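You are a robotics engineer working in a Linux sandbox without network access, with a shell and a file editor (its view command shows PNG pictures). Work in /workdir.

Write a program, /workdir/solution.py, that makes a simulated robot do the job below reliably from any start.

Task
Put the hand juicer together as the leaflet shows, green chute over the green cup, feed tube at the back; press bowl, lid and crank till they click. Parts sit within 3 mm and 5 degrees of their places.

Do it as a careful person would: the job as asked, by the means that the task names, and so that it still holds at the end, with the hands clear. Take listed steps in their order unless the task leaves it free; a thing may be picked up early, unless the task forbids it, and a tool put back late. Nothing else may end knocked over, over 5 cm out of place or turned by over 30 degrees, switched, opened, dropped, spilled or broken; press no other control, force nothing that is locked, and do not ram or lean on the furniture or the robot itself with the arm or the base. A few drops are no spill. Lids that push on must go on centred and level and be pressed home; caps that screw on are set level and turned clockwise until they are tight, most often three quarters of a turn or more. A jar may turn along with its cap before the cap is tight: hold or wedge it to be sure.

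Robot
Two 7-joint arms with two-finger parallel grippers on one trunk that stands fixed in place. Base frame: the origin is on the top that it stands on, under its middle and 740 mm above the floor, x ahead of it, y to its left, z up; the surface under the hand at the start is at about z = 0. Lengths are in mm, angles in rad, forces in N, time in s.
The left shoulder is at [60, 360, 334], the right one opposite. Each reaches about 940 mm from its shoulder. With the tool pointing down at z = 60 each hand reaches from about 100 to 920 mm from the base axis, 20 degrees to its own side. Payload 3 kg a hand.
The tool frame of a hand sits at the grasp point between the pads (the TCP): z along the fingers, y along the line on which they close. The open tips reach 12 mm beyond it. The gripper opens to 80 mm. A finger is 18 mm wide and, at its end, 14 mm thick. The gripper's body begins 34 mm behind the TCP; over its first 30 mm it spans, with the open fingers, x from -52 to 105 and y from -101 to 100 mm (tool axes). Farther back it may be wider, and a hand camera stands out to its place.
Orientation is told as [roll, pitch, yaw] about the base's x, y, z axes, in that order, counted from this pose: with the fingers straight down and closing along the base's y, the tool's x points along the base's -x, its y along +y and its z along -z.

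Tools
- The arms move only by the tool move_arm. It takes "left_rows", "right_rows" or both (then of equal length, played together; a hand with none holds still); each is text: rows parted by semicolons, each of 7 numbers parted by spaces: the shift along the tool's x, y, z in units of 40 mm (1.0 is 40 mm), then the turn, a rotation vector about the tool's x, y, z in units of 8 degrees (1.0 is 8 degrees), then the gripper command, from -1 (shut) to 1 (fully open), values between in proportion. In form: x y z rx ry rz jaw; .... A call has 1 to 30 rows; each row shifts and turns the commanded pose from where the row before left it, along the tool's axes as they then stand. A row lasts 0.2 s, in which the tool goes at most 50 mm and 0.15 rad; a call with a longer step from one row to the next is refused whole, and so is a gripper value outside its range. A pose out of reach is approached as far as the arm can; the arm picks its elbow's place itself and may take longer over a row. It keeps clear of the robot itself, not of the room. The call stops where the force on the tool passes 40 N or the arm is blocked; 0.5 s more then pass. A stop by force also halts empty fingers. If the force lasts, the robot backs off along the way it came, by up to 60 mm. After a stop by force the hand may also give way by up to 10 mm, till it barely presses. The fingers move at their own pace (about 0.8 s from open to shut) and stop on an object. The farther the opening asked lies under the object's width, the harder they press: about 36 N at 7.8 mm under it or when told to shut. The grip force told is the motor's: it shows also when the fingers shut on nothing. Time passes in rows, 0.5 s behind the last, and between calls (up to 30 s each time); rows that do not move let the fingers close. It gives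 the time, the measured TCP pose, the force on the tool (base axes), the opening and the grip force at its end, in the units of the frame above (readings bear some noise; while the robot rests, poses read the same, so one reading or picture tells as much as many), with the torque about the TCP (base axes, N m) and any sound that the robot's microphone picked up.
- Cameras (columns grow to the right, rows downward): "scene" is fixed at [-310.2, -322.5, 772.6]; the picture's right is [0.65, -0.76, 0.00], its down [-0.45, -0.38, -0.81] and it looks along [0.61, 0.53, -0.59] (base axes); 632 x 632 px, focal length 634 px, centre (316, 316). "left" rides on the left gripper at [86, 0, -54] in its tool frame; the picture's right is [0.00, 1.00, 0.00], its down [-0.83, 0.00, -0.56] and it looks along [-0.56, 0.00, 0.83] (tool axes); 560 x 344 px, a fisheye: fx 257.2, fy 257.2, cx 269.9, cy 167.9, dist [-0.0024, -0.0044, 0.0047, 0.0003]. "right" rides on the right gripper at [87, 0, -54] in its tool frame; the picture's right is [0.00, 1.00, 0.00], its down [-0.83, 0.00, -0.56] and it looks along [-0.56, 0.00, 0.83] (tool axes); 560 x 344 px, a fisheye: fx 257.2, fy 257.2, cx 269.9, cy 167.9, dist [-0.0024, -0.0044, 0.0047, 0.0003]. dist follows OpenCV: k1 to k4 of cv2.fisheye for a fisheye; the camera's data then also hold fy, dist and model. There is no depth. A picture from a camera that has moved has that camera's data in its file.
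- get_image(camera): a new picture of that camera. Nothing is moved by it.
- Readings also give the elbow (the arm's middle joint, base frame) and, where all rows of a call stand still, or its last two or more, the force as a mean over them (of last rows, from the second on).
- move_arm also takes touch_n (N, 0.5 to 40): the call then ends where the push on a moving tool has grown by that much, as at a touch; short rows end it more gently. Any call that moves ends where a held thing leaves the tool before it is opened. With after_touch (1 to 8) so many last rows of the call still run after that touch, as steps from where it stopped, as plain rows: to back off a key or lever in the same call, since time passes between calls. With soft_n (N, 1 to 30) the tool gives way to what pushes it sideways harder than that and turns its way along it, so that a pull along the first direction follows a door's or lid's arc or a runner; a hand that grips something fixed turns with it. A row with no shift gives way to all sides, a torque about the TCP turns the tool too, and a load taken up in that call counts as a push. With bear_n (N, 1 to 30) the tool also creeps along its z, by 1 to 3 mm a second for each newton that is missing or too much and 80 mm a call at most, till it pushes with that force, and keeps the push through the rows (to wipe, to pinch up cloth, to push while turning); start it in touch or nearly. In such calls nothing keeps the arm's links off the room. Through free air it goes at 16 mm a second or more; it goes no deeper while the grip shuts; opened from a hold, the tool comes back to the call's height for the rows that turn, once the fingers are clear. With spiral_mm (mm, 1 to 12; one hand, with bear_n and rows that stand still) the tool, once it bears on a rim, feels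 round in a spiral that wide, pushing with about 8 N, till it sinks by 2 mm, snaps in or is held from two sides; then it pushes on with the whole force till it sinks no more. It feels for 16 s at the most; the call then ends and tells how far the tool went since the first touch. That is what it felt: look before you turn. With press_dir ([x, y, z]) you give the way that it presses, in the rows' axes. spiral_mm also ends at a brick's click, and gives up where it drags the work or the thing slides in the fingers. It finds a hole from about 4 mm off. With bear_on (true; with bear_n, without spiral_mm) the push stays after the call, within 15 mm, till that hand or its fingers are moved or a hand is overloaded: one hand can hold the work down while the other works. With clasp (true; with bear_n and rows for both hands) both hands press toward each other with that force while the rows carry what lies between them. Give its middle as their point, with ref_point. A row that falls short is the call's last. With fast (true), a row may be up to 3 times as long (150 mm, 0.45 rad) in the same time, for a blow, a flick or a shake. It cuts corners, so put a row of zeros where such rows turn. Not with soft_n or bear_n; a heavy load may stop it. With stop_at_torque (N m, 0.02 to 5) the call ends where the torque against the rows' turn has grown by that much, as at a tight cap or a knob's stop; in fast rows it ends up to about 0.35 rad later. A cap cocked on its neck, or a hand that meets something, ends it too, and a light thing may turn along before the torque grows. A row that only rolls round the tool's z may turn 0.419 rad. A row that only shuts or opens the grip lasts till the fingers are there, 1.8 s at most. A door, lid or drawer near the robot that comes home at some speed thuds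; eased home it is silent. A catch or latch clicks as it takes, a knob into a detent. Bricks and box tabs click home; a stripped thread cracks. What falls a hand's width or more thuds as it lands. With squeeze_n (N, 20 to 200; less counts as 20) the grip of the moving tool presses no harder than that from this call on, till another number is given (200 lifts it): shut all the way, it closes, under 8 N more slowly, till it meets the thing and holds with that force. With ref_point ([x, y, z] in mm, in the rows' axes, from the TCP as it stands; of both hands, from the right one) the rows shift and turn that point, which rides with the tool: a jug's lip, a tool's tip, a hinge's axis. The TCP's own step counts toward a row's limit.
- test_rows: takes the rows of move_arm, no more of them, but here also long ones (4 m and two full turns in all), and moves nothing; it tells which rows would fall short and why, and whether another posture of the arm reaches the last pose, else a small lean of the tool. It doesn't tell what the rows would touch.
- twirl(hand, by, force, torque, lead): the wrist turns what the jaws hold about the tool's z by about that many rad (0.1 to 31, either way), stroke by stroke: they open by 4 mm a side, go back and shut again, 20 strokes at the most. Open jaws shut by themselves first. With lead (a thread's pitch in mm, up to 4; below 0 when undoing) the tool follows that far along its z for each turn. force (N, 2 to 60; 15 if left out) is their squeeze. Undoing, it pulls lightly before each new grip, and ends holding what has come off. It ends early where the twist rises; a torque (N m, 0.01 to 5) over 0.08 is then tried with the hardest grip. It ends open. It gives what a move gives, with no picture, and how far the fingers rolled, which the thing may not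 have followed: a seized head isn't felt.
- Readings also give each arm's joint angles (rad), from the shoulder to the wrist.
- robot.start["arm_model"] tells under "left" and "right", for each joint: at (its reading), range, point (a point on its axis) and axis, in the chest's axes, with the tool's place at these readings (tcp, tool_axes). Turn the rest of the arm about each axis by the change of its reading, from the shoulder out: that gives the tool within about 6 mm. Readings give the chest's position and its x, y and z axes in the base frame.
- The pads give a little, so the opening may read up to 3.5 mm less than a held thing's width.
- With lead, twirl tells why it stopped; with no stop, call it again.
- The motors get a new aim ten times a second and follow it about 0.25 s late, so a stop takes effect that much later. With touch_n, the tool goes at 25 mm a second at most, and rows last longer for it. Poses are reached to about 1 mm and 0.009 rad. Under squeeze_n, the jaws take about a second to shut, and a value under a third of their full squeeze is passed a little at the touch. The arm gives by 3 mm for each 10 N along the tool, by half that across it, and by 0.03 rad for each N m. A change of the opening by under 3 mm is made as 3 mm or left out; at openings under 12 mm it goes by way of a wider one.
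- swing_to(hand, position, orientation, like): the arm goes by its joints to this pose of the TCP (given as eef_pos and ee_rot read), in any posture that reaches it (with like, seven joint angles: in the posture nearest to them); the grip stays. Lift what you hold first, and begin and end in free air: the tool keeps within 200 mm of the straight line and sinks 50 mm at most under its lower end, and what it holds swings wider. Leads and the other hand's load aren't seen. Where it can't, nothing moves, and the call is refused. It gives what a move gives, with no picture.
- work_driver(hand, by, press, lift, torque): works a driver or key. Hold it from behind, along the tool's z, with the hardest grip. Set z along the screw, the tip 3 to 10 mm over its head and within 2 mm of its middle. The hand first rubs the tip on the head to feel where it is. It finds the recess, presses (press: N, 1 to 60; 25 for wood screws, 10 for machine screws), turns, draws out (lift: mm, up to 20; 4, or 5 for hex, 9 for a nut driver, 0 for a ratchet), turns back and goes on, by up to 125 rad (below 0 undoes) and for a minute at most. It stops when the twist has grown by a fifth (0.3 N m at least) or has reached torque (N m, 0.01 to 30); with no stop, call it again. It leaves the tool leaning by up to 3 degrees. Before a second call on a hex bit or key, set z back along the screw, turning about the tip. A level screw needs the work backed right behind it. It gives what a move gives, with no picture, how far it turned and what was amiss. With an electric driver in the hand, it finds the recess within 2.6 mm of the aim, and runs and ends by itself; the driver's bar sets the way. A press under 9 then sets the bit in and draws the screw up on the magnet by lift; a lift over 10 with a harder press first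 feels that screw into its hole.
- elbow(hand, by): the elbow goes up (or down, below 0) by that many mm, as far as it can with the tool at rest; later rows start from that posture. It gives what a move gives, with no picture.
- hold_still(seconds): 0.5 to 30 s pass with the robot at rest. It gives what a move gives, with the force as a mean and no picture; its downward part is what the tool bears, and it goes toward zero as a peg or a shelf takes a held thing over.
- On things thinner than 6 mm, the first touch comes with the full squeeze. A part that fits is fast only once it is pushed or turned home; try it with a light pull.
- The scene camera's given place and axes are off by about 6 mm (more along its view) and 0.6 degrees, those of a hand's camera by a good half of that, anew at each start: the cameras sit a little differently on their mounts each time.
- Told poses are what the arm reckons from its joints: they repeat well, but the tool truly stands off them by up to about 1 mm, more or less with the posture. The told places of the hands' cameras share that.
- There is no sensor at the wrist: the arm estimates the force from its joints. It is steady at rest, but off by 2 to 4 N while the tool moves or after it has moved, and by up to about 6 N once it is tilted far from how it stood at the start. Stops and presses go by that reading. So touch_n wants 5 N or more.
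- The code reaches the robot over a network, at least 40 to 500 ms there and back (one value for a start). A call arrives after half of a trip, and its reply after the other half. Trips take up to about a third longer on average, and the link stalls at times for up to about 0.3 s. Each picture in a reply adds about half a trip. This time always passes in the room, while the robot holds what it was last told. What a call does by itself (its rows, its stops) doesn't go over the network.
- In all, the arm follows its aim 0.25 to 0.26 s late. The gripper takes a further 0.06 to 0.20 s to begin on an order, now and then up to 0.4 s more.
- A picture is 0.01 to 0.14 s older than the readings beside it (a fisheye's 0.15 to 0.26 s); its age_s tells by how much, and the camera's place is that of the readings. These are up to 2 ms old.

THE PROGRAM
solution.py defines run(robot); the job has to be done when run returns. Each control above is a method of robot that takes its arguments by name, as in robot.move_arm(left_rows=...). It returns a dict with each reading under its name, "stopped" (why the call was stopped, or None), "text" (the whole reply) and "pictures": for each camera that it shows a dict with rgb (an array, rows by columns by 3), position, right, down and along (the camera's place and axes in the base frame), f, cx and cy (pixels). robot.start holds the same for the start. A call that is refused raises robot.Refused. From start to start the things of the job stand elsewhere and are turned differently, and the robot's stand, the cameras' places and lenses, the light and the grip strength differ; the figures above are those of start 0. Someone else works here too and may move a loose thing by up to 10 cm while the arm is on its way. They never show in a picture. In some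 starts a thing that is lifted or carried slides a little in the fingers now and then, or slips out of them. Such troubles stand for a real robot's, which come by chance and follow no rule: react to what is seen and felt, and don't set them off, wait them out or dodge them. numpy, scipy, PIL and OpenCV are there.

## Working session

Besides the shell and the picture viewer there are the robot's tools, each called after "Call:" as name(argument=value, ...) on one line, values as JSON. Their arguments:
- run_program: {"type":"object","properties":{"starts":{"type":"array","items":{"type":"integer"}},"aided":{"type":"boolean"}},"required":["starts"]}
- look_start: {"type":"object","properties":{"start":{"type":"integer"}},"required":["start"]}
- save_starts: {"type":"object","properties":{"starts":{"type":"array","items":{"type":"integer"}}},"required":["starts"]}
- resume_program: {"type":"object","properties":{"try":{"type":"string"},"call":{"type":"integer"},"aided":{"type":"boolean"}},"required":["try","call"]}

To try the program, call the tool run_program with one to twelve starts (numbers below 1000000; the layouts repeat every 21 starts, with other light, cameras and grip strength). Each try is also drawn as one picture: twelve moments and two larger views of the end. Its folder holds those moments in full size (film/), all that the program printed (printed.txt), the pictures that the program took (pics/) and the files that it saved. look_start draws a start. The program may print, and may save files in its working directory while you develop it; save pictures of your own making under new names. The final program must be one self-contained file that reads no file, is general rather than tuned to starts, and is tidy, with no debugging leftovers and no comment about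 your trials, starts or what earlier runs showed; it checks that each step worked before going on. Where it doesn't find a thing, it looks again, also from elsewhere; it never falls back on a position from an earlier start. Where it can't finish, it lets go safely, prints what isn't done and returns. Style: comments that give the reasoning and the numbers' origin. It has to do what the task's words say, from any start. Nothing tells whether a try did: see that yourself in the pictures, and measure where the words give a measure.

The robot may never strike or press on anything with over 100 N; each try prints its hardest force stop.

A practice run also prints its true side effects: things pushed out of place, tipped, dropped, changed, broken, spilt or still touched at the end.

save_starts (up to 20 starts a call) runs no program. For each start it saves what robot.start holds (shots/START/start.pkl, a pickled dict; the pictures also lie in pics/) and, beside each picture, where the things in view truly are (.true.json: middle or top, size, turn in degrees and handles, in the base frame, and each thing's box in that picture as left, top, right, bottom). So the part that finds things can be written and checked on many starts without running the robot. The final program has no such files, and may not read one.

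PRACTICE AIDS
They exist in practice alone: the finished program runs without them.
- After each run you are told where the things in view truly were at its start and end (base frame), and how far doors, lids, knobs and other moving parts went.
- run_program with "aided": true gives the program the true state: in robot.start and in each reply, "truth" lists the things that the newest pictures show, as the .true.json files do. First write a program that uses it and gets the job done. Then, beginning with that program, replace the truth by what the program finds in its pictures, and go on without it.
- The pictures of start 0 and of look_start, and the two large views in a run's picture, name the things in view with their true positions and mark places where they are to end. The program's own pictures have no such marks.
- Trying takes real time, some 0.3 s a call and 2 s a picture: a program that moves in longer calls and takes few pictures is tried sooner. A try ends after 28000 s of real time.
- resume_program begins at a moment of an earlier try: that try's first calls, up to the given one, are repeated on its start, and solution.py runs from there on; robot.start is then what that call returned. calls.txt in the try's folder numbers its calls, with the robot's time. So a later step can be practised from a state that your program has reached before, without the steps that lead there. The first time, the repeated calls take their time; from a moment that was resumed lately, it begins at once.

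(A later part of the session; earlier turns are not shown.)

```bash
cd /workdir; sed -n 520,745p src/i_job.py
```

```text
    def put(self, last):
        """Lowers the held part till it is in the given hold, and lets go once it is down."""
        arm, name, gap, spot = last.arm, last.name, last.grip.gap, last.spot
        spin = 0 if name in CORES else yaw_of(last.local @ self.held)

        def tool(height, aside=0.0):
            goal = (self.seat(name) if spot.is_seat else spot.frame) @ yawed(spin)
            return above_table(shifted(goal @ inverse(self.held), height * UP + aside), arm.width)

        def left_to_go():
            return (arm.tool - tool(0))[2, 3]

        self.travel(arm, tool(spot.entry + 12, spot.detour))
        self.sight_goal(spot)
        if spot.is_seat and (length((self.seat(name) - spot.frame)[:3, 3]) > 10 or self.hold.pick[0] != last.pick[0]):
            if not (onward := self.plan(self.hold.taken(), self.seat_spot(name))):
                raise Setback(f"the stand has moved, or the {name} in the hand")
            return self.put(onward.last)
        lowest, enough = gap - 3.5, THREADED.get(name, gap + 1) if spot.is_seat else gap + 1
        # Squashed by the jaws, the ring's bore needs a push to pass the shoulder.
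        push = 14 if spot.is_seat and name == "ring" else TOUCH
        for tried, aside in enumerate(FEELING if spot.is_seat and not spot.detour.any() else FEELING[:1]):
            # The camera's errors cancel best where the part is close to its seat.
            if tried or left_to_go() > spot.entry + 35:
                arm.move(shifted(arm.aim, (spot.entry + 12 - left_to_go()) * UP) if tried else tool(spot.entry + 12, spot.detour))
                self.sight_goal(spot)
            arm.move(tool(spot.entry + 8, aside + spot.detour))
            if spot.detour.any():
                arm.move(tool(spot.entry + 4, spot.detour), tool(spot.entry + 4), touch_n=TOUCH)
            # A stop takes 0.25 s, so the stretch where the part may meet a rim is gone at 10 mm a second.
            if arm.move(tool(max(spot.entry - 8, lowest), aside), step=2, touch_n=push) and spot.entry - 8 > lowest:
                arm.move(tool(lowest, aside), step=STEP_MM if push == TOUCH else 2, touch_n=push)
            # A part that stops a few mm short time after time, or on the bare table, just hangs askew.
            if left_to_go() < max(enough, min(enough + 2 * tried, 8) if spot.is_seat else 8):
                return self.let_go()
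        arm.snags.append(tool(0))
        raise Setback(f"the {name} doesn't go down into its place")

    def put_down(self):
        """Frees the hand after a failed carry: the part goes back, or else to an open place."""
        arm, name = self.hold.arm, self.hold.name
        frames = [self.things[name], *(frame for place in self.room.open_places(name, 3) for frame in restings(name, place))]
        for frame in frames:
            arm.grip(0)
            if not self.hold.grip.holds(arm.width):
                break
            spot = self.spot(name, frame, leaving=True)
            if (spot.entry < 12 or frame is frames[0]) and (back := self.plan(self.hold.taken(), spot)):
                with contextlib.suppress(Setback):
                    return self.put(back.last)
        else:
            arm.move(shifted(arm.aim, -arm.aim[2, 3] * UP), touch_n=TOUCH)
        self.let_go()
        self.lost.add(name)
        self.tumbled.add(name)
        self.shaken = True

    def carry_out(self, carry):
        name, frame = carry.first.name, carry.first.spot.frame
        view = self.take(carry.first)
        try:
            if name == "crank" and tilt_of(frame) < FALLEN and 6 < frame[2, 3] < 30:
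                self.unpeg(view)
            if carry.passed:
                self.hand_over(carry)
            self.put(carry.last)
        except Setback:
            if self.hold:
                self.put_down()
            raise

    def sits(self, name, views, leeway=2.2):
        """Whether pictures show a part in its place on the juicer. Of the 3 mm by which it may be off, some
        are kept for the pictures' errors."""
        shape = SHAPES[name]
        if not self.locate_juicer(views, self.near("stand", MOVED), [(shape, self.things[name])]):
            return False
        seat, turn = self.seat(name), 0.05 if name in CORES else 1e-4
        # A guided part can hardly be off to the side, but it may be stuck too high.
        doubts = [3, 3, 0.7, 0.005, 0.005, turn] if name in UNGUIDED else [0.8, 0.8, 4, 0.02, 0.02, turn]
        fit = Fit(views, shape, seat, doubts, others=self.others(name))
        if fit.score < SURE_SCORE:
            return False
        self.things[name] = fit.frame
        miss = inverse(seat) @ fit.frame
        if length(miss[:2, 3]) > leeway or abs(miss[2, 3]) > 3 or length(rotvec(miss)) > 0.06:
            return False
        aside = miss[:3, 3] * (1, 1, 0) * (name in UNGUIDED)
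        self.seated[name] = yawed(yaw_of(miss), SEATS[name] + aside + PROUD.get(name, 0) * UP)
        return True

    def press(self, name):
        """Pushes a part down with the fingertips till it clicks."""
        push = PRESSES[name]
        spot = self.spot(name, self.things[name], grips=[push])
        if not (carry := self.plan(spot, spot)):
            raise Setback(f"there is no way to press the {name}")
        arm = carry.first.arm
        arm.opening = push.opening
        self.travel(arm, shifted(carry.first.tool, 25 * UP))
        self.check_stand([arm.look()])
        if length((self.things[name] - spot.frame)[:3, 3]) > 10:
            raise Setback("the stand has moved")
        tool = self.things[name] @ carry.first.local
        # These clips take about 20 N and lock where they are as they snap, so a brisk push seats them deepest.
        # The late stop adds some 15 N to it. At 3 mm for each 10 N, the arm's give is part of the way.
        for force, step in ((22, 5), (33, 1.5)):
            arm.move(shifted(tool, 6 * UP))
            arm.move(shifted(tool, -24 * UP), touch_n=force, step=step)
            arm.move(shifted(tool, 6 * UP))
            if any(arm.clicked for arm in self.arms):
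                self.seated[name][2, 3] = SEATS[name][2]
                return
        raise Setback(f"the {name} doesn't click")

    # -- The leaflet's steps ----------------------------------------------------------------------

    def clear_the_way(self):
        """Sees to it that no part will be hard to take or to put once the juicer has grown."""
        for name in self.undone():
            if self.hardship([name], self.things["stand"]) > AWKWARD + 1:
                self.make_room(name)
        for name in reversed(self.undone()):
            direct = Carry(self.spot(name, self.things[name], things=self.by_then(name)), self.seat_spot(name)).cost
            if direct > AWKWARD:
                self.set_aside(name, direct - 1)
        self.cleared = True

    def bring(self, name):
        """Gets a part to its seat, or at least one move nearer to it."""
        if name == "clear cup" and self.things["sieve"][2, 3] > 40:
            # The sieve is still in the cup, and hides it from the camera and the fingers.
            self.things[name] = self.things["sieve"] @ pose(np.subtract(SEATS[name], SEATS["sieve"]))
            if self.set_aside("sieve"):
                return
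        if length((self.things[name] - self.seat(name))[:3, 3]) < 8 and self.sits(name, self.look_at(self.middle(name), 130)):
            return
        start, seat = self.spot(name, self.things[name]), self.seat_spot(name)
        if carry := self.plan(start, seat):
            for arm in self.arms:
                arm.clicked = False
            self.carry_out(carry)
            if self.sits(name, [carry.last.arm.look()]):
                return
            # It gets a second look, and may turn out to be cocked.
            self.tumbled.add(name)
            self.shaken = name == "sieve"
            raise Setback(f"the {name} doesn't seem to sit in its place")
        # The seat is out of reach, or the part needs another grasp, or something is in the hand's way.
        if not (seat.cost > AWKWARD and self.make_room(name) or self.set_aside(name)
                or any(map(self.set_aside, self.hindrances(name))) or self.make_room(name)):
            self.room.doubt_round(name)
            self.lost.add(name)
            raise Setback(f"there is no way to take the {name}")

    def hindrances(self, name):
        """The fewest loose parts without which a hand could get at both a part and its seat."""
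        ends = np.array([self.middle(name), self.seat(name)[:3, 3]])
        loose = sorted(SEATS.keys() - {name, *self.seated}, key=lambda other: length(self.middle(other) - ends).min())
        for group in itertools.chain(*(itertools.combinations(loose[:4], count) for count in (1, 2, 4))):
            rest = {other: frame for other, frame in self.things.items() if other not in group}
            spots = self.spot(name, self.things[name], things=rest), self.seat_spot(name, rest)
            if Carry(*spots).cost < np.inf or self.spot(name, self.things[name]).cost == np.inf > spots[0].cost:
                return group
        return ()

    def inspect(self):
        """Makes sure that the cups and the sieve, which nothing holds, haven't been knocked out of place.
        A sieve that sits vouches for the cup under it."""
        for name in self.seated.keys() & {"green cup", "sieve" if "sieve" in self.seated else "clear cup"}:
            views = self.look_at(self.middle(name), 130)
            self.check_stand(views)
            del self.seated[name]
            if not self.sits(name, views, 2.8):
                print(f"The {name} has been knocked out of place.")
                self.lost.add(name)
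                self.tumbled.add(name)
                if name == "sieve":
                    del self.seated["clear cup"]
        self.shaken = False

    def undone(self):
        """The parts that aren't home yet, in the leaflet's order."""
        return [name for name, (_, _, height) in SEATS.items() if name not in self.seated or self.seated[name][2, 3] > height]

    def advance(self, name):
        """Does the next thing that a part needs."""
        (self.press if name in self.seated else self.bring)(name)
        # The cups are checked before the bowl's outlets cover them, and at the very end.
        self.shaken |= self.undone()[:1] in ([], ["bowl"]) and name not in self.undone()

    def work(self):
        moves = collections.Counter()
        while self.undone() or self.shaken:
            name = (self.undone() or ["juicer"])[0]
            moves[name] += 1
            if moves[name] > PATIENCE:
                raise Setback(f"the {name} has been tried too often")
            try:
                self.recover()
                if not self.cleared:
                    self.clear_the_way()
                elif self.shaken:
                    self.inspect()
                else:
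                    self.advance(name)
            except Setback as setback:
                print(f"Trying again, as {setback}.")

    def finish(self):
        with contextlib.suppress(Setback):
            for arm in self.arms:
                self.park(arm)


def run(robot):
    job = Job(robot)
    try:
        job.begin()
        job.work()
    except Setback as setback:
        print(f"Stopped, as {setback}. Not done: {', '.join(job.undone()) or 'the last check'}.")
    job.finish()
```

```bash
cd /workdir; cat src/f_arm.py src/g_room.py
```

```text
# ---------------------------------------------------------------------------------------------
# Arms

# move_arm's units, and steps a little under its limits of 50 mm and 0.15 rad a row.
ROW_MM, ROW_RAD = 40.0, np.radians(8)
STEP_MM, STEP_RAD = 45.0, 0.14
FULLY_OPEN = 80.0
# The gripper's body and the last joint, in the tool's frame. Their points lie too close for the auger's pin to pass.
BODY_SOLIDS = [*BODY_BOXES, Tube("hand", 48, -290, -105)]
BODY = np.float32(Shape(*BODY_SOLIDS).cloud(11))
# The forearm, in a frame at the wrist with x toward the elbow. Along z, the wrist's axis, it
# stands far out toward the robot's middle.
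FOREARM = np.float32(Shape(Tube("hand", 53, -56, 130), Box("hand", (0, 150), (-45, 45), (45, 125)),
                           Tube("hand", 60, 110, 250, frame=pose(turn=(0, np.pi / 2, 0)))).cloud(13))


class Kinematics:
    """An arm's joints, to tell comfortable tool poses from strained ones for many poses at once."""

    # Elbow up, forearm sloping down, fingers straight down.
    PLAIN = np.array([0, 0.2, 0, 2.2, 0, 1.15, 0])

    def __init__(self, model, chest):
        self.at, self.axes = np.array(model["at"]), unit(np.array(model["axis"]))
        self.points = apply(chest, model["point"])
        self.low, self.high = np.array(model["range"]).T
        self.tool = chest @ pose(model["tcp"], Rotation.from_matrix(np.transpose(model["tool_axes"])).as_rotvec())
        self.shoulder = self.points[0]

    def chain(self, angles):
        """For each set of joint angles: the tool's pose, and a point and the direction of each axis."""
        frames = np.tile(np.eye(4), (len(angles), 1, 1))
        points, axes = [], []
        for point, axis, turns in zip(self.points, self.axes, (angles - self.at).T):
            points.append(frames[:, :3, :3] @ point + frames[:, :3, 3])
            axes.append(frames[:, :3, :3] @ axis)
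            frames = frames @ about(point, turns[:, None] * axis)
        return frames @ self.tool, np.stack(points, 1), np.stack(axes, 1)

    def hull(self, angles):
        """For each set of joint angles: points on the arm from the fingers' roots to near the elbow."""
        tools, points, axes = self.chain(angles)
        # The left arm is the right one's mirror image.
        mirror = np.sign(self.shoulder[1])
        x, z = mirror * axes[:, 4], -mirror * axes[:, 5]
        forearms = FOREARM @ np.float32(np.stack([x, np.cross(z, x), z], 1)) + np.float32(points[:, None, 5])
        return np.hstack([np.float32(apply(tools, BODY)), forearms])

    def distance(self, point):
        return length((point - self.shoulder)[:2])

    def bearing(self, tools):
        return np.arctan2(tools[..., 1, 3] - self.shoulder[1], tools[..., 0, 3] - self.shoulder[0])

    def solve(self, tools):
        """Joint angles for the poses, with the elbow as upright as may be, and how strained each
        posture is (infinite where there is none)."""
        angles = np.tile(self.PLAIN, (len(tools), 1))
        up_first, up_last = np.sign(self.chain(angles[:1])[2][0, [0, 6], 2])
        angles[:, 0] = up_first * self.bearing(tools)
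        roll = up_last * (np.arctan2(-tools[:, 0, 1], tools[:, 1, 1]) - self.bearing(tools))
        middle = (self.low[6] + self.high[6]) / 2
        angles[:, 6] = middle + wrap(roll - middle)
        for _ in range(20):
            now, points, axes = self.chain(angles)
            # 300 mm weigh as much as a rad.
            jacobian = np.concatenate([np.cross(axes, now[:, None, :3, 3] - points) / 300, axes], 2)
            error = np.hstack([(tools - now)[:, :3, 3] / 300, rotvec(tools @ inverse(now))])
            beyond = angles - np.clip(angles, self.low + 0.1, self.high - 0.1)
            springs = 0.3 * (beyond != 0) + 2e-4 * (np.arange(7) == 2)
            slack = np.where(beyond != 0, beyond, angles)
            normal = jacobian @ jacobian.transpose(0, 2, 1) + (springs + 2e-3)[..., None] * np.eye(7)
            step = np.linalg.solve(normal, jacobian @ error[..., None] - (springs * slack)[..., None])[..., 0]
            angles += step / np.maximum(1, np.abs(step).max(1, keepdims=True) / 0.4)
        margins = np.hstack([angles - self.low, self.high - angles])
        strain = 4 * np.exp(-margins / 0.12).sum(1) + angles[:, 2] ** 2 + 0.15 * angles[:, 4] ** 2
        return angles, np.where((length(error) < 0.004) & (margins.min(1) > 0.07), strain, np.inf)

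    def between(self, start, goal):
        """Joint angles that lead evenly from one pose to another: round the arm's own foot, and the
        way round that the wrist can take."""
        first, last = self.solve(np.array([start, goal]))[0]
        return np.linspace(first, last, int(np.abs(last - first).max() / 0.045) + 2)

    def stages(self, start, goal, count):
        """The two poses and some on the way between them, at most count steps of 0.045 rad apart."""
        angles = self.between(start, goal)
        return np.array([start, *self.chain(angles[spread(0, len(angles) - 1, count).astype(int)])[0][1:-1], goal])


def rows_between(start, way, step_mm, step_rad):
    """The shifts and turns, in the tool's axes, that lead from a pose straight through the given ones."""
    rows = []
    for goal in way:
        shift, turn = goal[:3, 3] - start[:3, 3], rotvec(inverse(start) @ goal)
        count = int(max(1, np.ceil(length(shift) / step_mm), np.ceil(length(turn) / step_rad)))
        for done in range(count):
            axes = (start @ pose(turn=turn * done / count))[:3, :3]
            rows.append([*(shift @ axes / count / ROW_MM), *(turn / count / ROW_RAD)])
        start = goal
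    return rows


class Arm:
    def __init__(self, robot, side, readings):
        """readings is the dict of the latest readings, which both arms keep up to date."""
        self.robot, self.side, self.readings = robot, side, readings
        chest = pose(readings["chest position"], Rotation.from_matrix(np.transpose(readings["chest axes"])).as_rotvec())
        self.kinematics = Kinematics(readings["arm_model"][side], chest)
        self.mount = Mount()
        # Rows count from the commanded pose, which the robot doesn't tell: it is kept track of here.
        self.aim = self.tool
        self.opening = FULLY_OPEN
        self.clicked = False
        # Poses at which something went wrong, so that they and their like are shunned.
        self.snags = []

    def read(self, name):
        return np.array(self.readings[f"{self.side}_{name}"])

    @property
    def tool(self):
        return pose(self.read("eef_pos"), Rotation.from_euler("xyz", self.read("ee_rot")).as_rotvec()) @ FINGERS_DOWN

    @property
    def width(self):
        return float(self.read("width"))

    def text(self, rows):
        jaw = self.opening / FULLY_OPEN * 2 - 1
        return {f"{self.side}_rows": ";".join(" ".join(f"{value:.5f}" for value in [*row, jaw]) for row in rows)}

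    def note(self, reply):
        """Takes in a reply. Returns whether the call ran to its end."""
        self.readings.update(reply)
        self.clicked |= any(word in reply.get("heard", "") for word in ("snap", "click"))
        if reply["stopped"] or any("out of reach" in key for key in reply):
            # The robot then takes the place where it is for the commanded one.
            self.aim = self.tool
            return False
        return True

    def play(self, rows, **options):
        """Runs rows in as many calls as it takes. Returns whether all of them ran to their end."""
        return all(self.note(self.robot.move_arm(**self.text(rows[first:first + 30]), **options))
                   for first in range(0, len(rows), 30))

    def arrived(self, goal):
        gap = inverse(goal) @ self.tool
        # In free air a gap means that the count has gone astray; under a load it is the arm's give.
        astray = (length(gap[:3, 3]) > 2.5 or length(rotvec(gap)) > 0.015) and length(self.read("ft_force")) < 9
        self.aim = self.tool if astray else goal
        return length(gap[:3, 3]) < 6

    def move(self, *way, step=STEP_MM, **options):
        """Goes straight from pose to pose. Returns whether it got to the last one."""
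        return self.play(rows_between(self.aim, way, step, STEP_RAD), **options) and self.arrived(way[-1])

    def swing(self, goal):
        """Goes to a pose by the joints, and so ends in the posture that the plans reckon with: on long
        ways by rows the elbow wanders off sideways. Returns whether it got there."""
        turn = Rotation.from_matrix((goal @ inverse(FINGERS_DOWN))[:3, :3]).as_euler("xyz")
        try:
            reply = self.robot.swing_to(hand=self.side, position=goal[:3, 3].tolist(), orientation=turn.tolist(),
                                        like=self.kinematics.solve(goal[None])[0][0].tolist())
        except self.robot.Refused:
            return self.move(*self.kinematics.stages(self.aim, goal, 3)[1:])
        return self.note(reply) and self.arrived(goal)

    def grip(self, opening, **options):
        self.opening = opening
        self.play([[0] * 6], **options)

    def reaches(self, way):
        """Asks the robot whether it can follow the poses; it also knows about its mast and other arm."""
        try:
            reply = self.robot.test_rows(**self.text(rows_between(self.aim, way, np.inf, np.inf)))
        except self.robot.Refused:
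            return False
        return not any("fall short" in key for key in reply)

    def look(self):
        # A picture is up to 0.26 s old, so the arm has to have been at rest for that long.
        self.play([[0] * 6])
        view = View(self.robot.get_image(camera=self.side)["pictures"][self.side], self.mount, self.width)
        self.mount.learn(self.tool, view.told)
        # The joints' friction holds the tool some 0.7 mm off its aim; from here on rows make up for that.
        self.aim = view.tool
        return view

    def station(self, bearing, radius, height, pitch=0.0):
        """A tool pose told from the arm's foot, with the hand's camera looking outward."""
        return tool_at(self.kinematics.shoulder * (1, 1, 0) + radius * heading(bearing) + height * UP, bearing, pitch)


# ---------------------------------------------------------------------------------------------
# The room

# The wall behind the leaflets is too bare to be matched in pictures; it stands this far ahead.
BACK_WALL = 745.0
# The heights of the leaflets, which are the tallest things on the bench, of the auger, which is the
# tallest loose part, and of the draining board.
TALLEST, TALLEST_PART, BOARD = 270.0, 95.0, 11.0


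def depth_points(first, second):
    """Points on everything that two views, one beside the other, both show within 560 mm."""
    eye, across = first.camera[:3, 3], second.camera[:3, 3] - first.camera[:3, 3]
    along = unit(np.cross(across, first.camera[:3, 1]))
    axes = np.array([unit(across), np.cross(along, unit(across)), along])
    focal, columns, rows = 240, np.arange(-470, 370), np.arange(-190, 190)
    rays = np.dstack([*np.meshgrid(columns / focal, rows / focal), np.ones((len(rows), len(columns)))]) @ axes
    pixels = [view.project(view.camera[:3, 3] + rays) for view in (first, second)]
    matcher = cv2.StereoSGBM_create(0, 112, 5, 600, 3600, 1, 31, 12, 150, 1, cv2.STEREO_SGBM_MODE_HH)
    shifts = matcher.compute(*(np.uint8(sample(view.smooth, at)) for view, at in zip((first, second), pixels))) / 16
    points = eye + rays * (focal * length(across) / np.maximum(shifts, 1))[..., None]
    sound = (length(points - eye) < 560) & first.frames(pixels[0], 6)
    for view in (first, second):
        sound[sound] = ~view.behind_hand(points[sound], 5)
    return points[ndimage.binary_erosion(sound, iterations=2)]


class Room:
    """A map of heights over the bench: the juicer's parts from their shapes, all else from stereo pictures."""

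    CELL, CORNER, SIZE = 2.0, np.array([-200, -620]), (520, 820)
    # mm by which the map is widened. The first is for the fingers, the second for the rest of the arm;
    # coming within the others only counts against a pose.
    MARGINS = (2, 4, 10, 20)

    def __init__(self, feet):
        self.feet = feet
        self.things = {}
        self.clouds = {name: shape.cloud(2.5) for name, shape in SHAPES.items()}
        self.places = lattice(*(self.CORNER[k] + self.CELL * (np.arange(self.SIZE[k]) + 0.5) for k in (0, 1)), [0])
        self.places = self.places.reshape(*self.SIZE, 3)
        # Till it has been seen, all of the bench counts as taken.
        self.fixed = np.full(self.SIZE, TALLEST, np.float32)
        self.bare = self.covered = self.mats = np.zeros(self.SIZE, bool)

    def cells(self, points):
        return tuple(np.clip((points[..., k] - self.CORNER[k]) / self.CELL, 0, self.SIZE[k] - 1).astype(int) for k in (0, 1))

    def tops(self, points, blank=0.0):
        """The highest of the points in each cell."""
        heights = np.full(self.SIZE, blank, np.float32)
        np.maximum.at(heights, self.cells(points), points[:, 2])
        return heights

    def footprint(self, names, margin):
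        """The cells within margin of some things."""
        covered = np.zeros(self.SIZE, np.uint8)
        for name in names:
            covered[self.cells(apply(self.things[name], self.clouds[name]))] = 1
        return cv2.dilate(np.uint8(ndimage.binary_fill_holes(cv2.dilate(covered, disc(1)))), disc(int(margin / self.CELL))) > 0

    def warmth(self, view):
        """log(red / blue) of each cell as a view shows it."""
        pixels = view.project(self.places + BOARD * UP)
        return np.where(view.frames(pixels, 10), sample(view.tones[..., 1] - view.tones[..., 2], pixels), np.nan)

    def learn_ground(self, views):
        """Tells flat things by their colour, counted from that of the wood round the stand: the other
        kits' grey mats are bluer by about 0.45, the draining board by 0.9."""
        warmth = np.array([self.warmth(view) for view in views])
        warmth -= np.nanmedian(warmth[:, length(self.places - self.things["stand"][:3, 3]) < 300])
        self.bare = ndimage.binary_closing((np.abs(warmth) < 0.22).sum(0) > 2, iterations=2)
        wood = self.places[self.bare & (length(self.places - self.things["stand"][:3, 3]) < 300)][::10]
        for mount in {view.mount for view in views}:
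            tones = [sample(view.tones, view.project(wood[view.shows(wood)])) for view in views if view.mount is mount]
            mount.cast[1:] = (np.median(np.vstack(tones), 0) - WOOD)[1:]
        # The board is over 60 mm wide and the mats over 110 mm; no part hides that much wood but the stand.
        others = np.uint8(~self.bare & ~self.footprint(["stand"], 14))
        self.covered, self.mats = (cv2.morphologyEx(others, cv2.MORPH_OPEN, disc(size)) > 0 for size in (7, 23))

    def homeliness(self, point):
        """How likely a place is for a part of this kit: they lie round their stand, and not on a mat."""
        apart = length(point - self.things["stand"][:3, 3]) if "stand" in self.things else 0
        return (1 - 0.6 * self.mats[self.cells(point)]) / (1 + (apart / 650) ** 6)

    def learn_heights(self, views):
        """Maps all but the juicer's parts and the arms from views that come in pairs."""
        clouds = [depth_points(*pair) for pair in zip(views[::2], views[1::2])]
        maps = np.sort([cv2.dilate(self.tops(cloud[cloud[:, 2] < 330], -1000), disc(2)) for cloud in clouds], 0)
        # A false match makes a speck in mid air, which no second pair bears out.
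        heights = np.where(maps[-2] > -1000, maps[-2], maps[-1])
        unseen = heights == -1000
        # Matching smears a thing over its surroundings, the lower the farther out.
        heights[self.footprint(self.things, 12) | self.footprint(self.things, 32) & (heights < 42)] = 0
        for foot in self.feet:
            heights[length(self.places - foot) < 140] = 0
        # Of the mast, only its foot and bracket belong on the map.
        heights = np.where(self.places[..., 0] < 120, np.minimum(heights, 135), heights)
        # What is hidden is taken to be like its surroundings, and behind a leaflet as tall as its top.
        heights = heights[tuple(ndimage.distance_transform_edt(heights == -1000, return_indices=True)[1])]
        behind = np.maximum.accumulate((heights > 100) & (self.places[..., 0] > 500))
        heights = np.maximum(heights, np.maximum.accumulate(behind * np.where(unseen, TALLEST, heights)))
        # Matching errs by up to 20 mm on bare wood, by up to 45 mm in specks of a few square cm (60 cells),
        # and by any amount in smaller ones.
        patches, count = ndimage.label(heights > 24)
        sizes, peaks = np.bincount(patches.ravel()), ndimage.maximum(heights, patches, range(count + 1))
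        is_speck = (sizes < 60) & (peaks < 45) | (sizes < 25) & (peaks < TALLEST_PART)
        flat = BOARD * (self.covered & ~self.footprint(self.things.keys() - {"ring", "washer", "crank"}, 14))
        # Matching also blunts thin tops by about 10 mm.
        self.fixed = np.where((patches > 0) & ~is_speck[patches], heights + 10, flat).astype(np.float32)

    def buried(self, name, frame):
        """The share of a part that would lie inside what is on the map, deeper than the map errs."""
        points = apply(frame, self.clouds[name][::5])
        return (self.fixed[self.cells(points)] > points[:, 2] + 15).mean()

    def detour(self, name, frame):
        """The shift that takes a cup or the sieve out from under the outlets, once the bowl is on the stand."""
        apart = (frame - self.things["bowl"])[:3, 3]
        if name not in UNGUIDED or apart[2] > -10:
            return np.zeros(3)
        # The chute is 74 mm long, and the sieve 57 mm wide.
        return unit(apart * (1, 1, 0)) * max(110 - length(apart[:2]), 0)

    def doubt_round(self, name):
        """Wipes what is low off the map round a part. It may be the part's own smear, and a hand that
        meets something there stops at the touch."""
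        smear = self.footprint([name], 45) & (self.fixed < TALLEST_PART + 10)
        self.fixed[smear] = BOARD * self.covered[smear]

    def heights(self, without=None, things=None):
        clouds = [apply(frame, self.clouds[name]) for name, frame in (things or self.things).items() if name != without]
        return np.maximum(self.fixed, self.tops(np.vstack([*clouds, np.empty((0, 3))])))

    def open_places(self, name, count):
        """Places on the bare table, well apart, with the most room for a thing and for the hand round it."""
        free = self.bare & (self.heights(without=name) == 0) & (self.places[..., 0] > 120)
        for foot in self.feet:
            free &= length(self.places - foot) > 230
        room = ndimage.distance_transform_edt(free) * self.CELL
        places, room = self.places[room > SHAPES[name].reach + 5], room[room > SHAPES[name].reach + 5]
        merits = np.minimum(room, 110) - 0.15 * length(places - self.things["stand"][:3, 3])
        return places[distinct(places, merits, count, 90)]

    def widened(self, heights):
        return [cv2.dilate(heights, disc(int(margin / self.CELL))) for margin in self.MARGINS]

    def depth(self, tops, points):
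        """By how much each set of points has to rise to lie above a map."""
        return np.maximum(tops[self.cells(points)] - points[..., 2], 0).max(-1)

    def gaps(self, points):
        """How far points stay outside the room that the robot keeps free round its arms' feet, waists and
        shoulders and round its mast."""
        girth = np.interp(points[..., 2], (130, 150, 220, 260), (98, 72, 72, 100))
        return np.min([length(points[..., :2] - foot[:2]) - girth for foot in self.feet] + [length(points[..., :2]) - 35], 0)

    def crowding(self, maps, fingers, body):
        """For many sets of points on the fingers and on the rest of the arm: how cramped they are,
        and infinity where they can't come straight down to their place."""
        points = np.concatenate([fingers, body], 1)
        cells, heights = self.cells(points), points[..., 2]
        is_body, is_hand = (np.arange(points.shape[1]) >= fingers.shape[1],
                            np.arange(points.shape[1]) < fingers.shape[1] + len(BODY))
        below = [widened[cells] for widened in maps]
        gaps = np.minimum(self.gaps(points), BACK_WALL - points[..., 0])
        # The robot swings its forearm clear of itself where it can, and is asked about that later.
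        blocked = (heights < np.where(is_body, below[1] + 3, below[0] - 2 * (below[0] == BOARD))) | is_hand & (gaps < -8) | (points[..., 0] > BACK_WALL)
        cost = 0
        for margin, tops in zip(self.MARGINS[1:], below[1:]):
            close = (tops > 0) & (heights < tops + margin / 2) | (gaps < margin) | is_body & (heights < margin)
            cost = cost + np.sqrt(close.sum(1)) * 0.5 / margin
        return np.where(blocked.any(1), np.inf, cost)
```

```bash
cd /workdir; cat src/b_shapes.py src/c_models.py
```

```text
# ---------------------------------------------------------------------------------------------
# Shapes

# Edges are sampled this far apart: about 4 px at the nearest that the hand cameras get.
EDGE_STEP = 1.6
# Solids are shrunk by this much when sight lines are tested, so that they don't hide their own edges.
SKIN = 0.25
# So many edge points are enough to pick a shape out of a picture.
SKETCH_POINTS = 90


def slab(start, way, low, high):
    """The stretch of the lines start + t * way, t in 0..1, that lies between low and high."""
    way = np.where(np.abs(way) < 1e-9, 1e-9, way)
    first, second = (low - start) / way, (high - start) / way
    return np.maximum(np.minimum(first, second), 0), np.minimum(np.maximum(first, second), 1)


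class Tube:
    """A cylinder or cone about its frame's z, hollow if bore (the inner radius) is given."""

    def __init__(self, colour, radius, foot, top, bore=0.0, top_radius=None, frame=None):
        self.colour, self.foot, self.top, self.bore = colour, foot, top, bore
        self.radii = np.array([radius, top_radius or radius], float)
        self.frame = np.eye(4) if frame is None else frame

    def circles(self):
        """(radius, height, side of the wall, side of the end face) of each circular edge."""
        outer = [(self.radii[0], self.foot, 1, -1), (self.radii[1], self.top, 1, 1)]
        inner = [(self.bore, self.foot, -1, -1), (self.bore, self.top, -1, 1)]
        return outer + (inner if self.bore else [])

    def edges(self):
        """Points, tangents and the normals of the two faces that meet there."""
        for radius, height, wall, end in self.circles():
            out = heading(spread(0, 2 * np.pi, min(EDGE_STEP / radius, 0.4))[1:])
            yield radius * out + height * UP, np.cross(UP, out), wall * out, end * UP + 0 * out

    def flanks(self, eye):
        """Points and tangents of the two lines along which the wall turns away from the eye."""
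        heights = spread(self.foot, self.top, EDGE_STEP)[1:-1]
        slope = (self.radii[1] - self.radii[0]) / (self.top - self.foot)
        share = (self.radii[0] + slope * (eye[2] - self.foot)) / (np.hypot(eye[0], eye[1]) + 1e-9)
        if abs(share) < 1:
            radii = self.radii[0] + slope * (heights - self.foot)
            for side in (-1, 1):
                out = heading(np.arctan2(eye[1], eye[0]) + side * np.arccos(share))
                points = radii[:, None] * out + heights[:, None] * UP
                yield points, unit(UP + slope * out) + 0 * points

    def spine(self):
        """Points along the axis, each twice: with the radius there, and with its negative."""
        heights = spread(self.foot, self.top, EDGE_STEP)[1:-1]
        radii = np.interp(heights, (self.foot, self.top), self.radii)
        return [(*apply(self.frame, height * UP), *self.frame[:3, 2], side * radius)
                for side in (-1, 1) for height, radius in zip(heights, radii)]

    def blocks(self, points, eye, skin):
        """Which of the sight lines from the points to the eye pass through this solid."""
        way = eye - points
        enter, leave = slab(points[:, 2], way[:, 2], self.foot + skin, self.top - skin)
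        flat, along = points[:, :2], way[:, :2]
        nearest = np.clip(-(flat * along).sum(1) / ((along ** 2).sum(1) + 1e-9), enter, leave)
        steps = np.stack([enter, nearest, leave])
        radii = length(flat + steps[..., None] * along)
        walls = np.interp(points[:, 2] + steps * way[:, 2], (self.foot, self.top), self.radii)
        return (enter < leave) & (radii < walls - skin).any(0) & (radii.max(0) > self.bore + skin * np.sign(self.bore))

    def surface(self, step):
        """Points and normals on the wall and the end faces."""
        rings = [(np.interp(z, (self.foot, self.top), self.radii), z, 1, 0)
                 for z in spread(self.foot, self.top, step / 2)[1::2]]
        for radius, height, end in ((self.radii[0], self.foot, -1), (self.radii[1], self.top, 1)):
            rings += [(r, height, 0, end) for r in spread(self.bore, radius, step / 2)[1::2]]
        for radius, height, wall, end in rings:
            out = heading(spread(0, 2 * np.pi, min(step / radius, 1.0))[1:])
            yield radius * out + height * UP, wall * out + end * UP


class Box:
    def __init__(self, colour, xs, ys, zs, frame=None):
        self.colour = colour
        self.limits = np.array([xs, ys, zs], float)
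        self.frame = np.eye(4) if frame is None else frame

    def edges(self):
        axes = np.eye(3)
        for along, sides in itertools.product(range(3), itertools.product((0, 1), repeat=2)):
            others = [(along + 1) % 3, (along + 2) % 3]
            points = spread(*self.limits[along], EDGE_STEP)[1:-1, None] * axes[along]
            points[:, others] = self.limits[others, sides]
            normals = [(2 * side - 1) * axes[other] + 0 * points for other, side in zip(others, sides)]
            yield points, axes[along] + 0 * points, *normals

    def flanks(self, eye):
        return ()

    def spine(self):
        return ()

    def blocks(self, points, eye, skin):
        enter, leave = slab(points, eye - points, self.limits[:, 0] + skin, self.limits[:, 1] - skin)
        return enter.max(1) < leave.min(1)

    def surface(self, step):
        for axis, side in itertools.product(range(3), (0, 1)):
            points = lattice(*[[limits[side]] if k == axis else spread(*limits, step / 2)[1::2]
                               for k, limits in enumerate(self.limits)])
            yield points, (2 * side - 1) * np.eye(3)[axis] + 0 * points


class Shape:
    """A rigid thing made of solids."""

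    def __init__(self, *solids):
        self.solids = solids
        self.inverses = [inverse(solid.frame) for solid in solids]
        self.sharp = [np.vstack(column) for column in zip(*map(self.open_edges, solids))]
        patches = [(apply(solid.frame, points), normals @ solid.frame[:3, :3].T, [solid.colour] * len(points))
                   for solid in solids for points, normals in solid.surface(6)]
        self.skin, self.normals, self.colours = (np.concatenate(column) for column in zip(*patches))
        self.points = np.vstack([self.skin, self.sharp[0][::3]])
        self.low, self.high = self.points.min(0), self.points.max(0)
        self.middle = (self.low + self.high) / 2
        self.reach = length(self.points - self.middle).max()
        spine = np.array([row for solid in solids for row in solid.spine()], np.float32).reshape(-1, 7)
        stride = (len(self.sharp[0]) + len(spine)) // SKETCH_POINTS + 1
        self.sparse = [np.float32(column[::stride]) for column in self.sharp]
        self.spine = spine[stride // 2::stride]
        # Each colour gets as many samples, however small its patch: the green chute tells the bowl best.
        random, palette = np.random.default_rng(0), np.unique(self.colours)
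        self.swatches = np.concatenate([random.choice(np.flatnonzero(self.colours == colour), 24) for colour in palette])

    @cached_property
    def floors(self):
        """The planes that the shape can lie on: their outward normals, and how high its weight then is."""
        planes = ConvexHull(self.points).equations
        return planes[:, :3], -planes[:, :3] @ self.skin.mean(0) - planes[:, 3]

    def floor_near(self, down, angle):
        """The plane that the shape would tip onto within some angle, if there is one."""
        normals, heights = self.floors
        near = normals @ down > np.cos(angle)
        return normals[near][heights[near].argmin()] if near.any() else None

    def cloud(self, step):
        """Points all over the shape, no farther apart than step."""
        faces = [apply(solid.frame, points) for solid in self.solids for points, _ in solid.surface(step)]
        return np.vstack([*faces, self.sharp[0][::int(step / EDGE_STEP)]])

    def open_edges(self, solid):
        """A solid's edges, but for the seams where another one of its colour carries a face on."""
        points, *vectors = (np.vstack(column) for column in zip(*solid.edges()))
        points = apply(solid.frame, points)
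        tangents, first, second = (vector @ solid.frame[:3, :3].T for vector in vectors)

        def buried(offset):
            places = points + 0.3 * offset
            return np.any([other.blocks(apply(into, places), apply(into, places + 0.001), 0)
                           for other, into in zip(self.solids, self.inverses) if other.colour == solid.colour], 0)

        seam = (buried(first - 0.35 * second) | buried(second - 0.35 * first)) & ~buried(first + second)
        return [column[~seam] for column in (points, tangents, first, second)]

    def hides(self, points, eye, skin=SKIN):
        """Which points (in this shape's frame) it hides from the eye. Clear plastic hides too, since
        it bends what is seen through it."""
        hidden = np.zeros(len(points), bool)
        for solid, into in zip(self.solids, self.inverses):
            hidden |= solid.blocks(apply(into, points), apply(into, eye), skin)
        return hidden

    def outline(self, eye):
        """Points and tangents of the edges that show from the eye, and which lie against the background."""
        points, tangents, first, second = self.sharp
        sight = eye - points
        facing = ((first * sight).sum(1) > 0).astype(int) + ((second * sight).sum(1) > 0)
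        pieces = [(points[facing > 0], tangents[facing > 0], facing[facing > 0] == 1)]
        for solid, into in zip(self.solids, self.inverses):
            for line, along in solid.flanks(apply(into, eye)):
                pieces.append((apply(solid.frame, line), along @ solid.frame[:3, :3].T, np.ones(len(line), bool)))
        points, tangents, against = (np.concatenate(column) for column in zip(*pieces))
        shows = ~self.hides(points, eye)
        return points[shows], tangents[shows], against[shows]

    def sketch(self, eyes):
        """A thinned outline from each of many eyes, blind to what hides what: points, tangents, weights."""
        points, tangents, first, second = self.sparse
        facing = sum((eyes @ normals.T > (normals * points).sum(1)).astype(int) for normals in (first, second))
        centres, axes, radii = self.spine[:, :3], self.spine[:, 3:6], self.spine[:, 6:]
        sideways = np.cross(axes, unit(eyes[:, None] - centres))
        return (np.hstack([np.broadcast_to(points, (len(eyes), *points.shape)), centres + radii * unit(sideways)]),
                np.vstack([tangents, axes]), np.hstack([np.float32([0, 1, 0.6])[facing], length(sideways)]))


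def joined(members):
    """One shape of many, each given with its pose."""
    solids = []
    for shape, frame in members:
        for solid in map(copy.copy, shape.solids):
            solid.frame = frame @ solid.frame
            solids.append(solid)
    return Shape(*solids)


class Wire:
    """Broken lines that always show as edges."""

    def __init__(self, *lines):
        stretches = [(start, end - start) for line in np.array(lines) for start, end in zip(line, line[1:])]
        shares = np.linspace(0.1, 0.9, 12)[:, None]
        self.points = np.vstack([start + shares * way for start, way in stretches])
        self.tangents = np.vstack([unit(way) + 0 * shares for _, way in stretches])

    def outline(self, eye):
        return self.points, self.tangents, np.ones(len(self.points), bool)


# ---------------------------------------------------------------------------------------------
# The juicer

# All sizes are measured on the parts. Each frame lies at the middle of the part's foot, and on the
# finished juicer all are turned like the stand's: x toward PULP, y toward the back.
CUP_REACH = 86.0
TUBE_OFFSET = 27.3
KNOB_REACH = 76.5


def cup(colour):
    return Shape(Tube(colour, 24.2, 0, 51.8, bore=24.0, top_radius=27.1), Tube(colour, 24.4, 0, 3))


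COLUMN = [Tube("cream", 40.2, 12, 79.7, top_radius=36.1), Tube("cream", 36.1, 79.7, 82, top_radius=34.7),
          Tube("steel", 11, 82, 96.2), Tube("steel", 11, 96.2, 98, top_radius=9.5),
          Tube("steel", 5, 98, 114.7), Tube("steel", 5, 114.7, 116, top_radius=3.5)]
PLATE = [Box("cream", (-97.7, 97.7), (-52, 52), (0, 12)), Box("cream", (-125, 125), (-24.7, 24.7), (0, 12)),
         *[Tube("cream", 27.3, 0, 12, frame=pose((x, y, 0))) for x in (-97.7, 97.7) for y in (-24.7, 24.7)],
         Tube("green", 31, 12, 12.5, bore=25.5, frame=pose((CUP_REACH, 0, 0))),
         Tube("steel", 31, 12, 12.5, bore=25.5, frame=pose((-CUP_REACH, 0, 0)))]
BOWL = [Tube("clear", 42, 0, 46.3, bore=39), Tube("clear", 40, 0, 3.7, bore=11.6)]
OUTLETS = [Box("green", (41.8, 73.9), (-13, 13), (1.5, 5.2)), Box("green", (41.8, 73.9), (10.2, 13), (1.5, 16.1)),
           Box("green", (41.8, 73.9), (-13, -10.2), (1.5, 16.1)),
           Tube("steel", 5.3, 42, 69.8, frame=pose((0, 0, 7.5), (0, -np.pi / 2, 0)))]
LID = [Tube("cream", 45.7, 0, 31.9, bore=42.5), Tube("cream", 43, 28, 31.9, bore=6.3)]
KNOB = [Tube("black", radius, foot, top, top_radius=top_radius, frame=pose((KNOB_REACH, 0, 0)))
        for radius, foot, top, top_radius in ((7.8, 29.2, 43, 11), (11, 43, 55.2, 11), (11, 55.2, 63, 7))]

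SHAPES = {
    "stand": Shape(*PLATE, *COLUMN),
    "clear cup": cup("clear"),
    "green cup": cup("green"),
    "sieve": Shape(Tube("chrome", 28.5, 10.2, 17.7, bore=19.7), Tube("chrome", 21, 0, 10.2, bore=19.7),
                   Tube("chrome", 20, 0, 4)),
    "ring": Shape(Tube("orange", 23.8, 0, 3.8, bore=11.6)),
    "bowl": Shape(*BOWL, *OUTLETS),
    # The cage's six thin bars are left out, so that its turn needn't be known.
    "cage": Shape(Tube("green", 37.8, 0, 7.1, bore=34.1), Tube("green", 37.8, 40.7, 52, bore=34.1)),
    "strainer": Shape(Tube("black", 29, 51.8, 61.2, bore=25.5), Tube("mesh", 25.4, 3, 51.8, top_radius=27.5),
                      Tube("black", 25.4, 0, 3, bore=11)),
    "auger": Shape(Tube("brown", 19.3, 0, 48.7, top_radius=19.5), Tube("steel", 6, 48.7, 74.3),
                   Tube("steel", 4, 74.3, 94.5)),
    "washer": Shape(Tube("white", 14, 0, 4.3, bore=6.6)),
    "lid": Shape(*LID, Tube("cream", 18.5, 31.9, 51.4, bore=15.4, frame=pose((0, TUBE_OFFSET, 0)))),
    "pusher": Shape(Tube("green", 18.3, 18, 30), Tube("green", 18.3, 30, 32.1, top_radius=16.5),
                    Tube("green", 14.4, 1.4, 18)),
    "crank": Shape(Tube("steel", 7.3, 0, 30.9), Box("steel", (0, 83.5), (-6, 6), (24, 29.2)), *KNOB),
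}
# The things that aren't round, each with a round piece by which it is first spotted.
CORES = {"stand": Shape(*COLUMN), "bowl": Shape(*BOWL), "lid": Shape(*LID), "crank": Shape(*KNOB)}

# Middle and spread of each colour, as logarithms of brightness, red / green and blue / green, in a
# light in which the table's wood has the first one.
WOOD = np.array([5.0, 0.12, -0.27])
TONES = {
    "black": ((3.8, 0.1, -0.17), (0.8, 0.2, 0.3)), "brown": ((4.0, 0.34, -0.43), (0.7, 0.18, 0.3)),
    "clear": ((4.95, 0.02, -0.16), (0.4, 0.1, 0.13)), "cream": ((5.25, 0.04, -0.12), (0.35, 0.1, 0.14)),
    "green": ((4.3, -0.38, -0.7), (0.9, 0.27, 0.36)), "orange": ((4.75, 0.57, -0.84), (0.55, 0.24, 0.34)),
    "steel": ((4.9, 0.05, -0.12), (0.8, 0.15, 0.2)), "mesh": ((3.6, 0.14, -0.22), (1.3, 0.18, 0.25)),
    "white": ((5.3, -0.03, -0.02), (0.35, 0.1, 0.12)), "chrome": ((5.0, 0.0, -0.04), (0.8, 0.08, 0.12)),
    "blue": ((5.0, -0.3, 0.08), (0.6, 0.1, 0.12)),
}

# Where the parts' feet end up in the stand's frame, in the leaflet's order.
SEATS = {
    "clear cup": (-CUP_REACH, 0, 12), "green cup": (CUP_REACH, 0, 12), "sieve": (-CUP_REACH, 0, 54),
    "ring": (0, 0, 82), "bowl": (0, 0, 86), "cage": (0, 0, 90), "strainer": (0, 0, 90), "auger": (0, 0, 98),
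    "washer": (0, 0, 148), "lid": (0, 0, 126), "pusher": (0, TUBE_OFFSET, 160), "crank": (0, 0, 174),
}
# Till they are pressed, these rest so much higher.
PROUD = {"bowl": 1.3, "lid": 2.2, "crank": 1.7}
# These have no guide that centres them.
UNGUIDED = ("clear cup", "green cup", "sieve")
```

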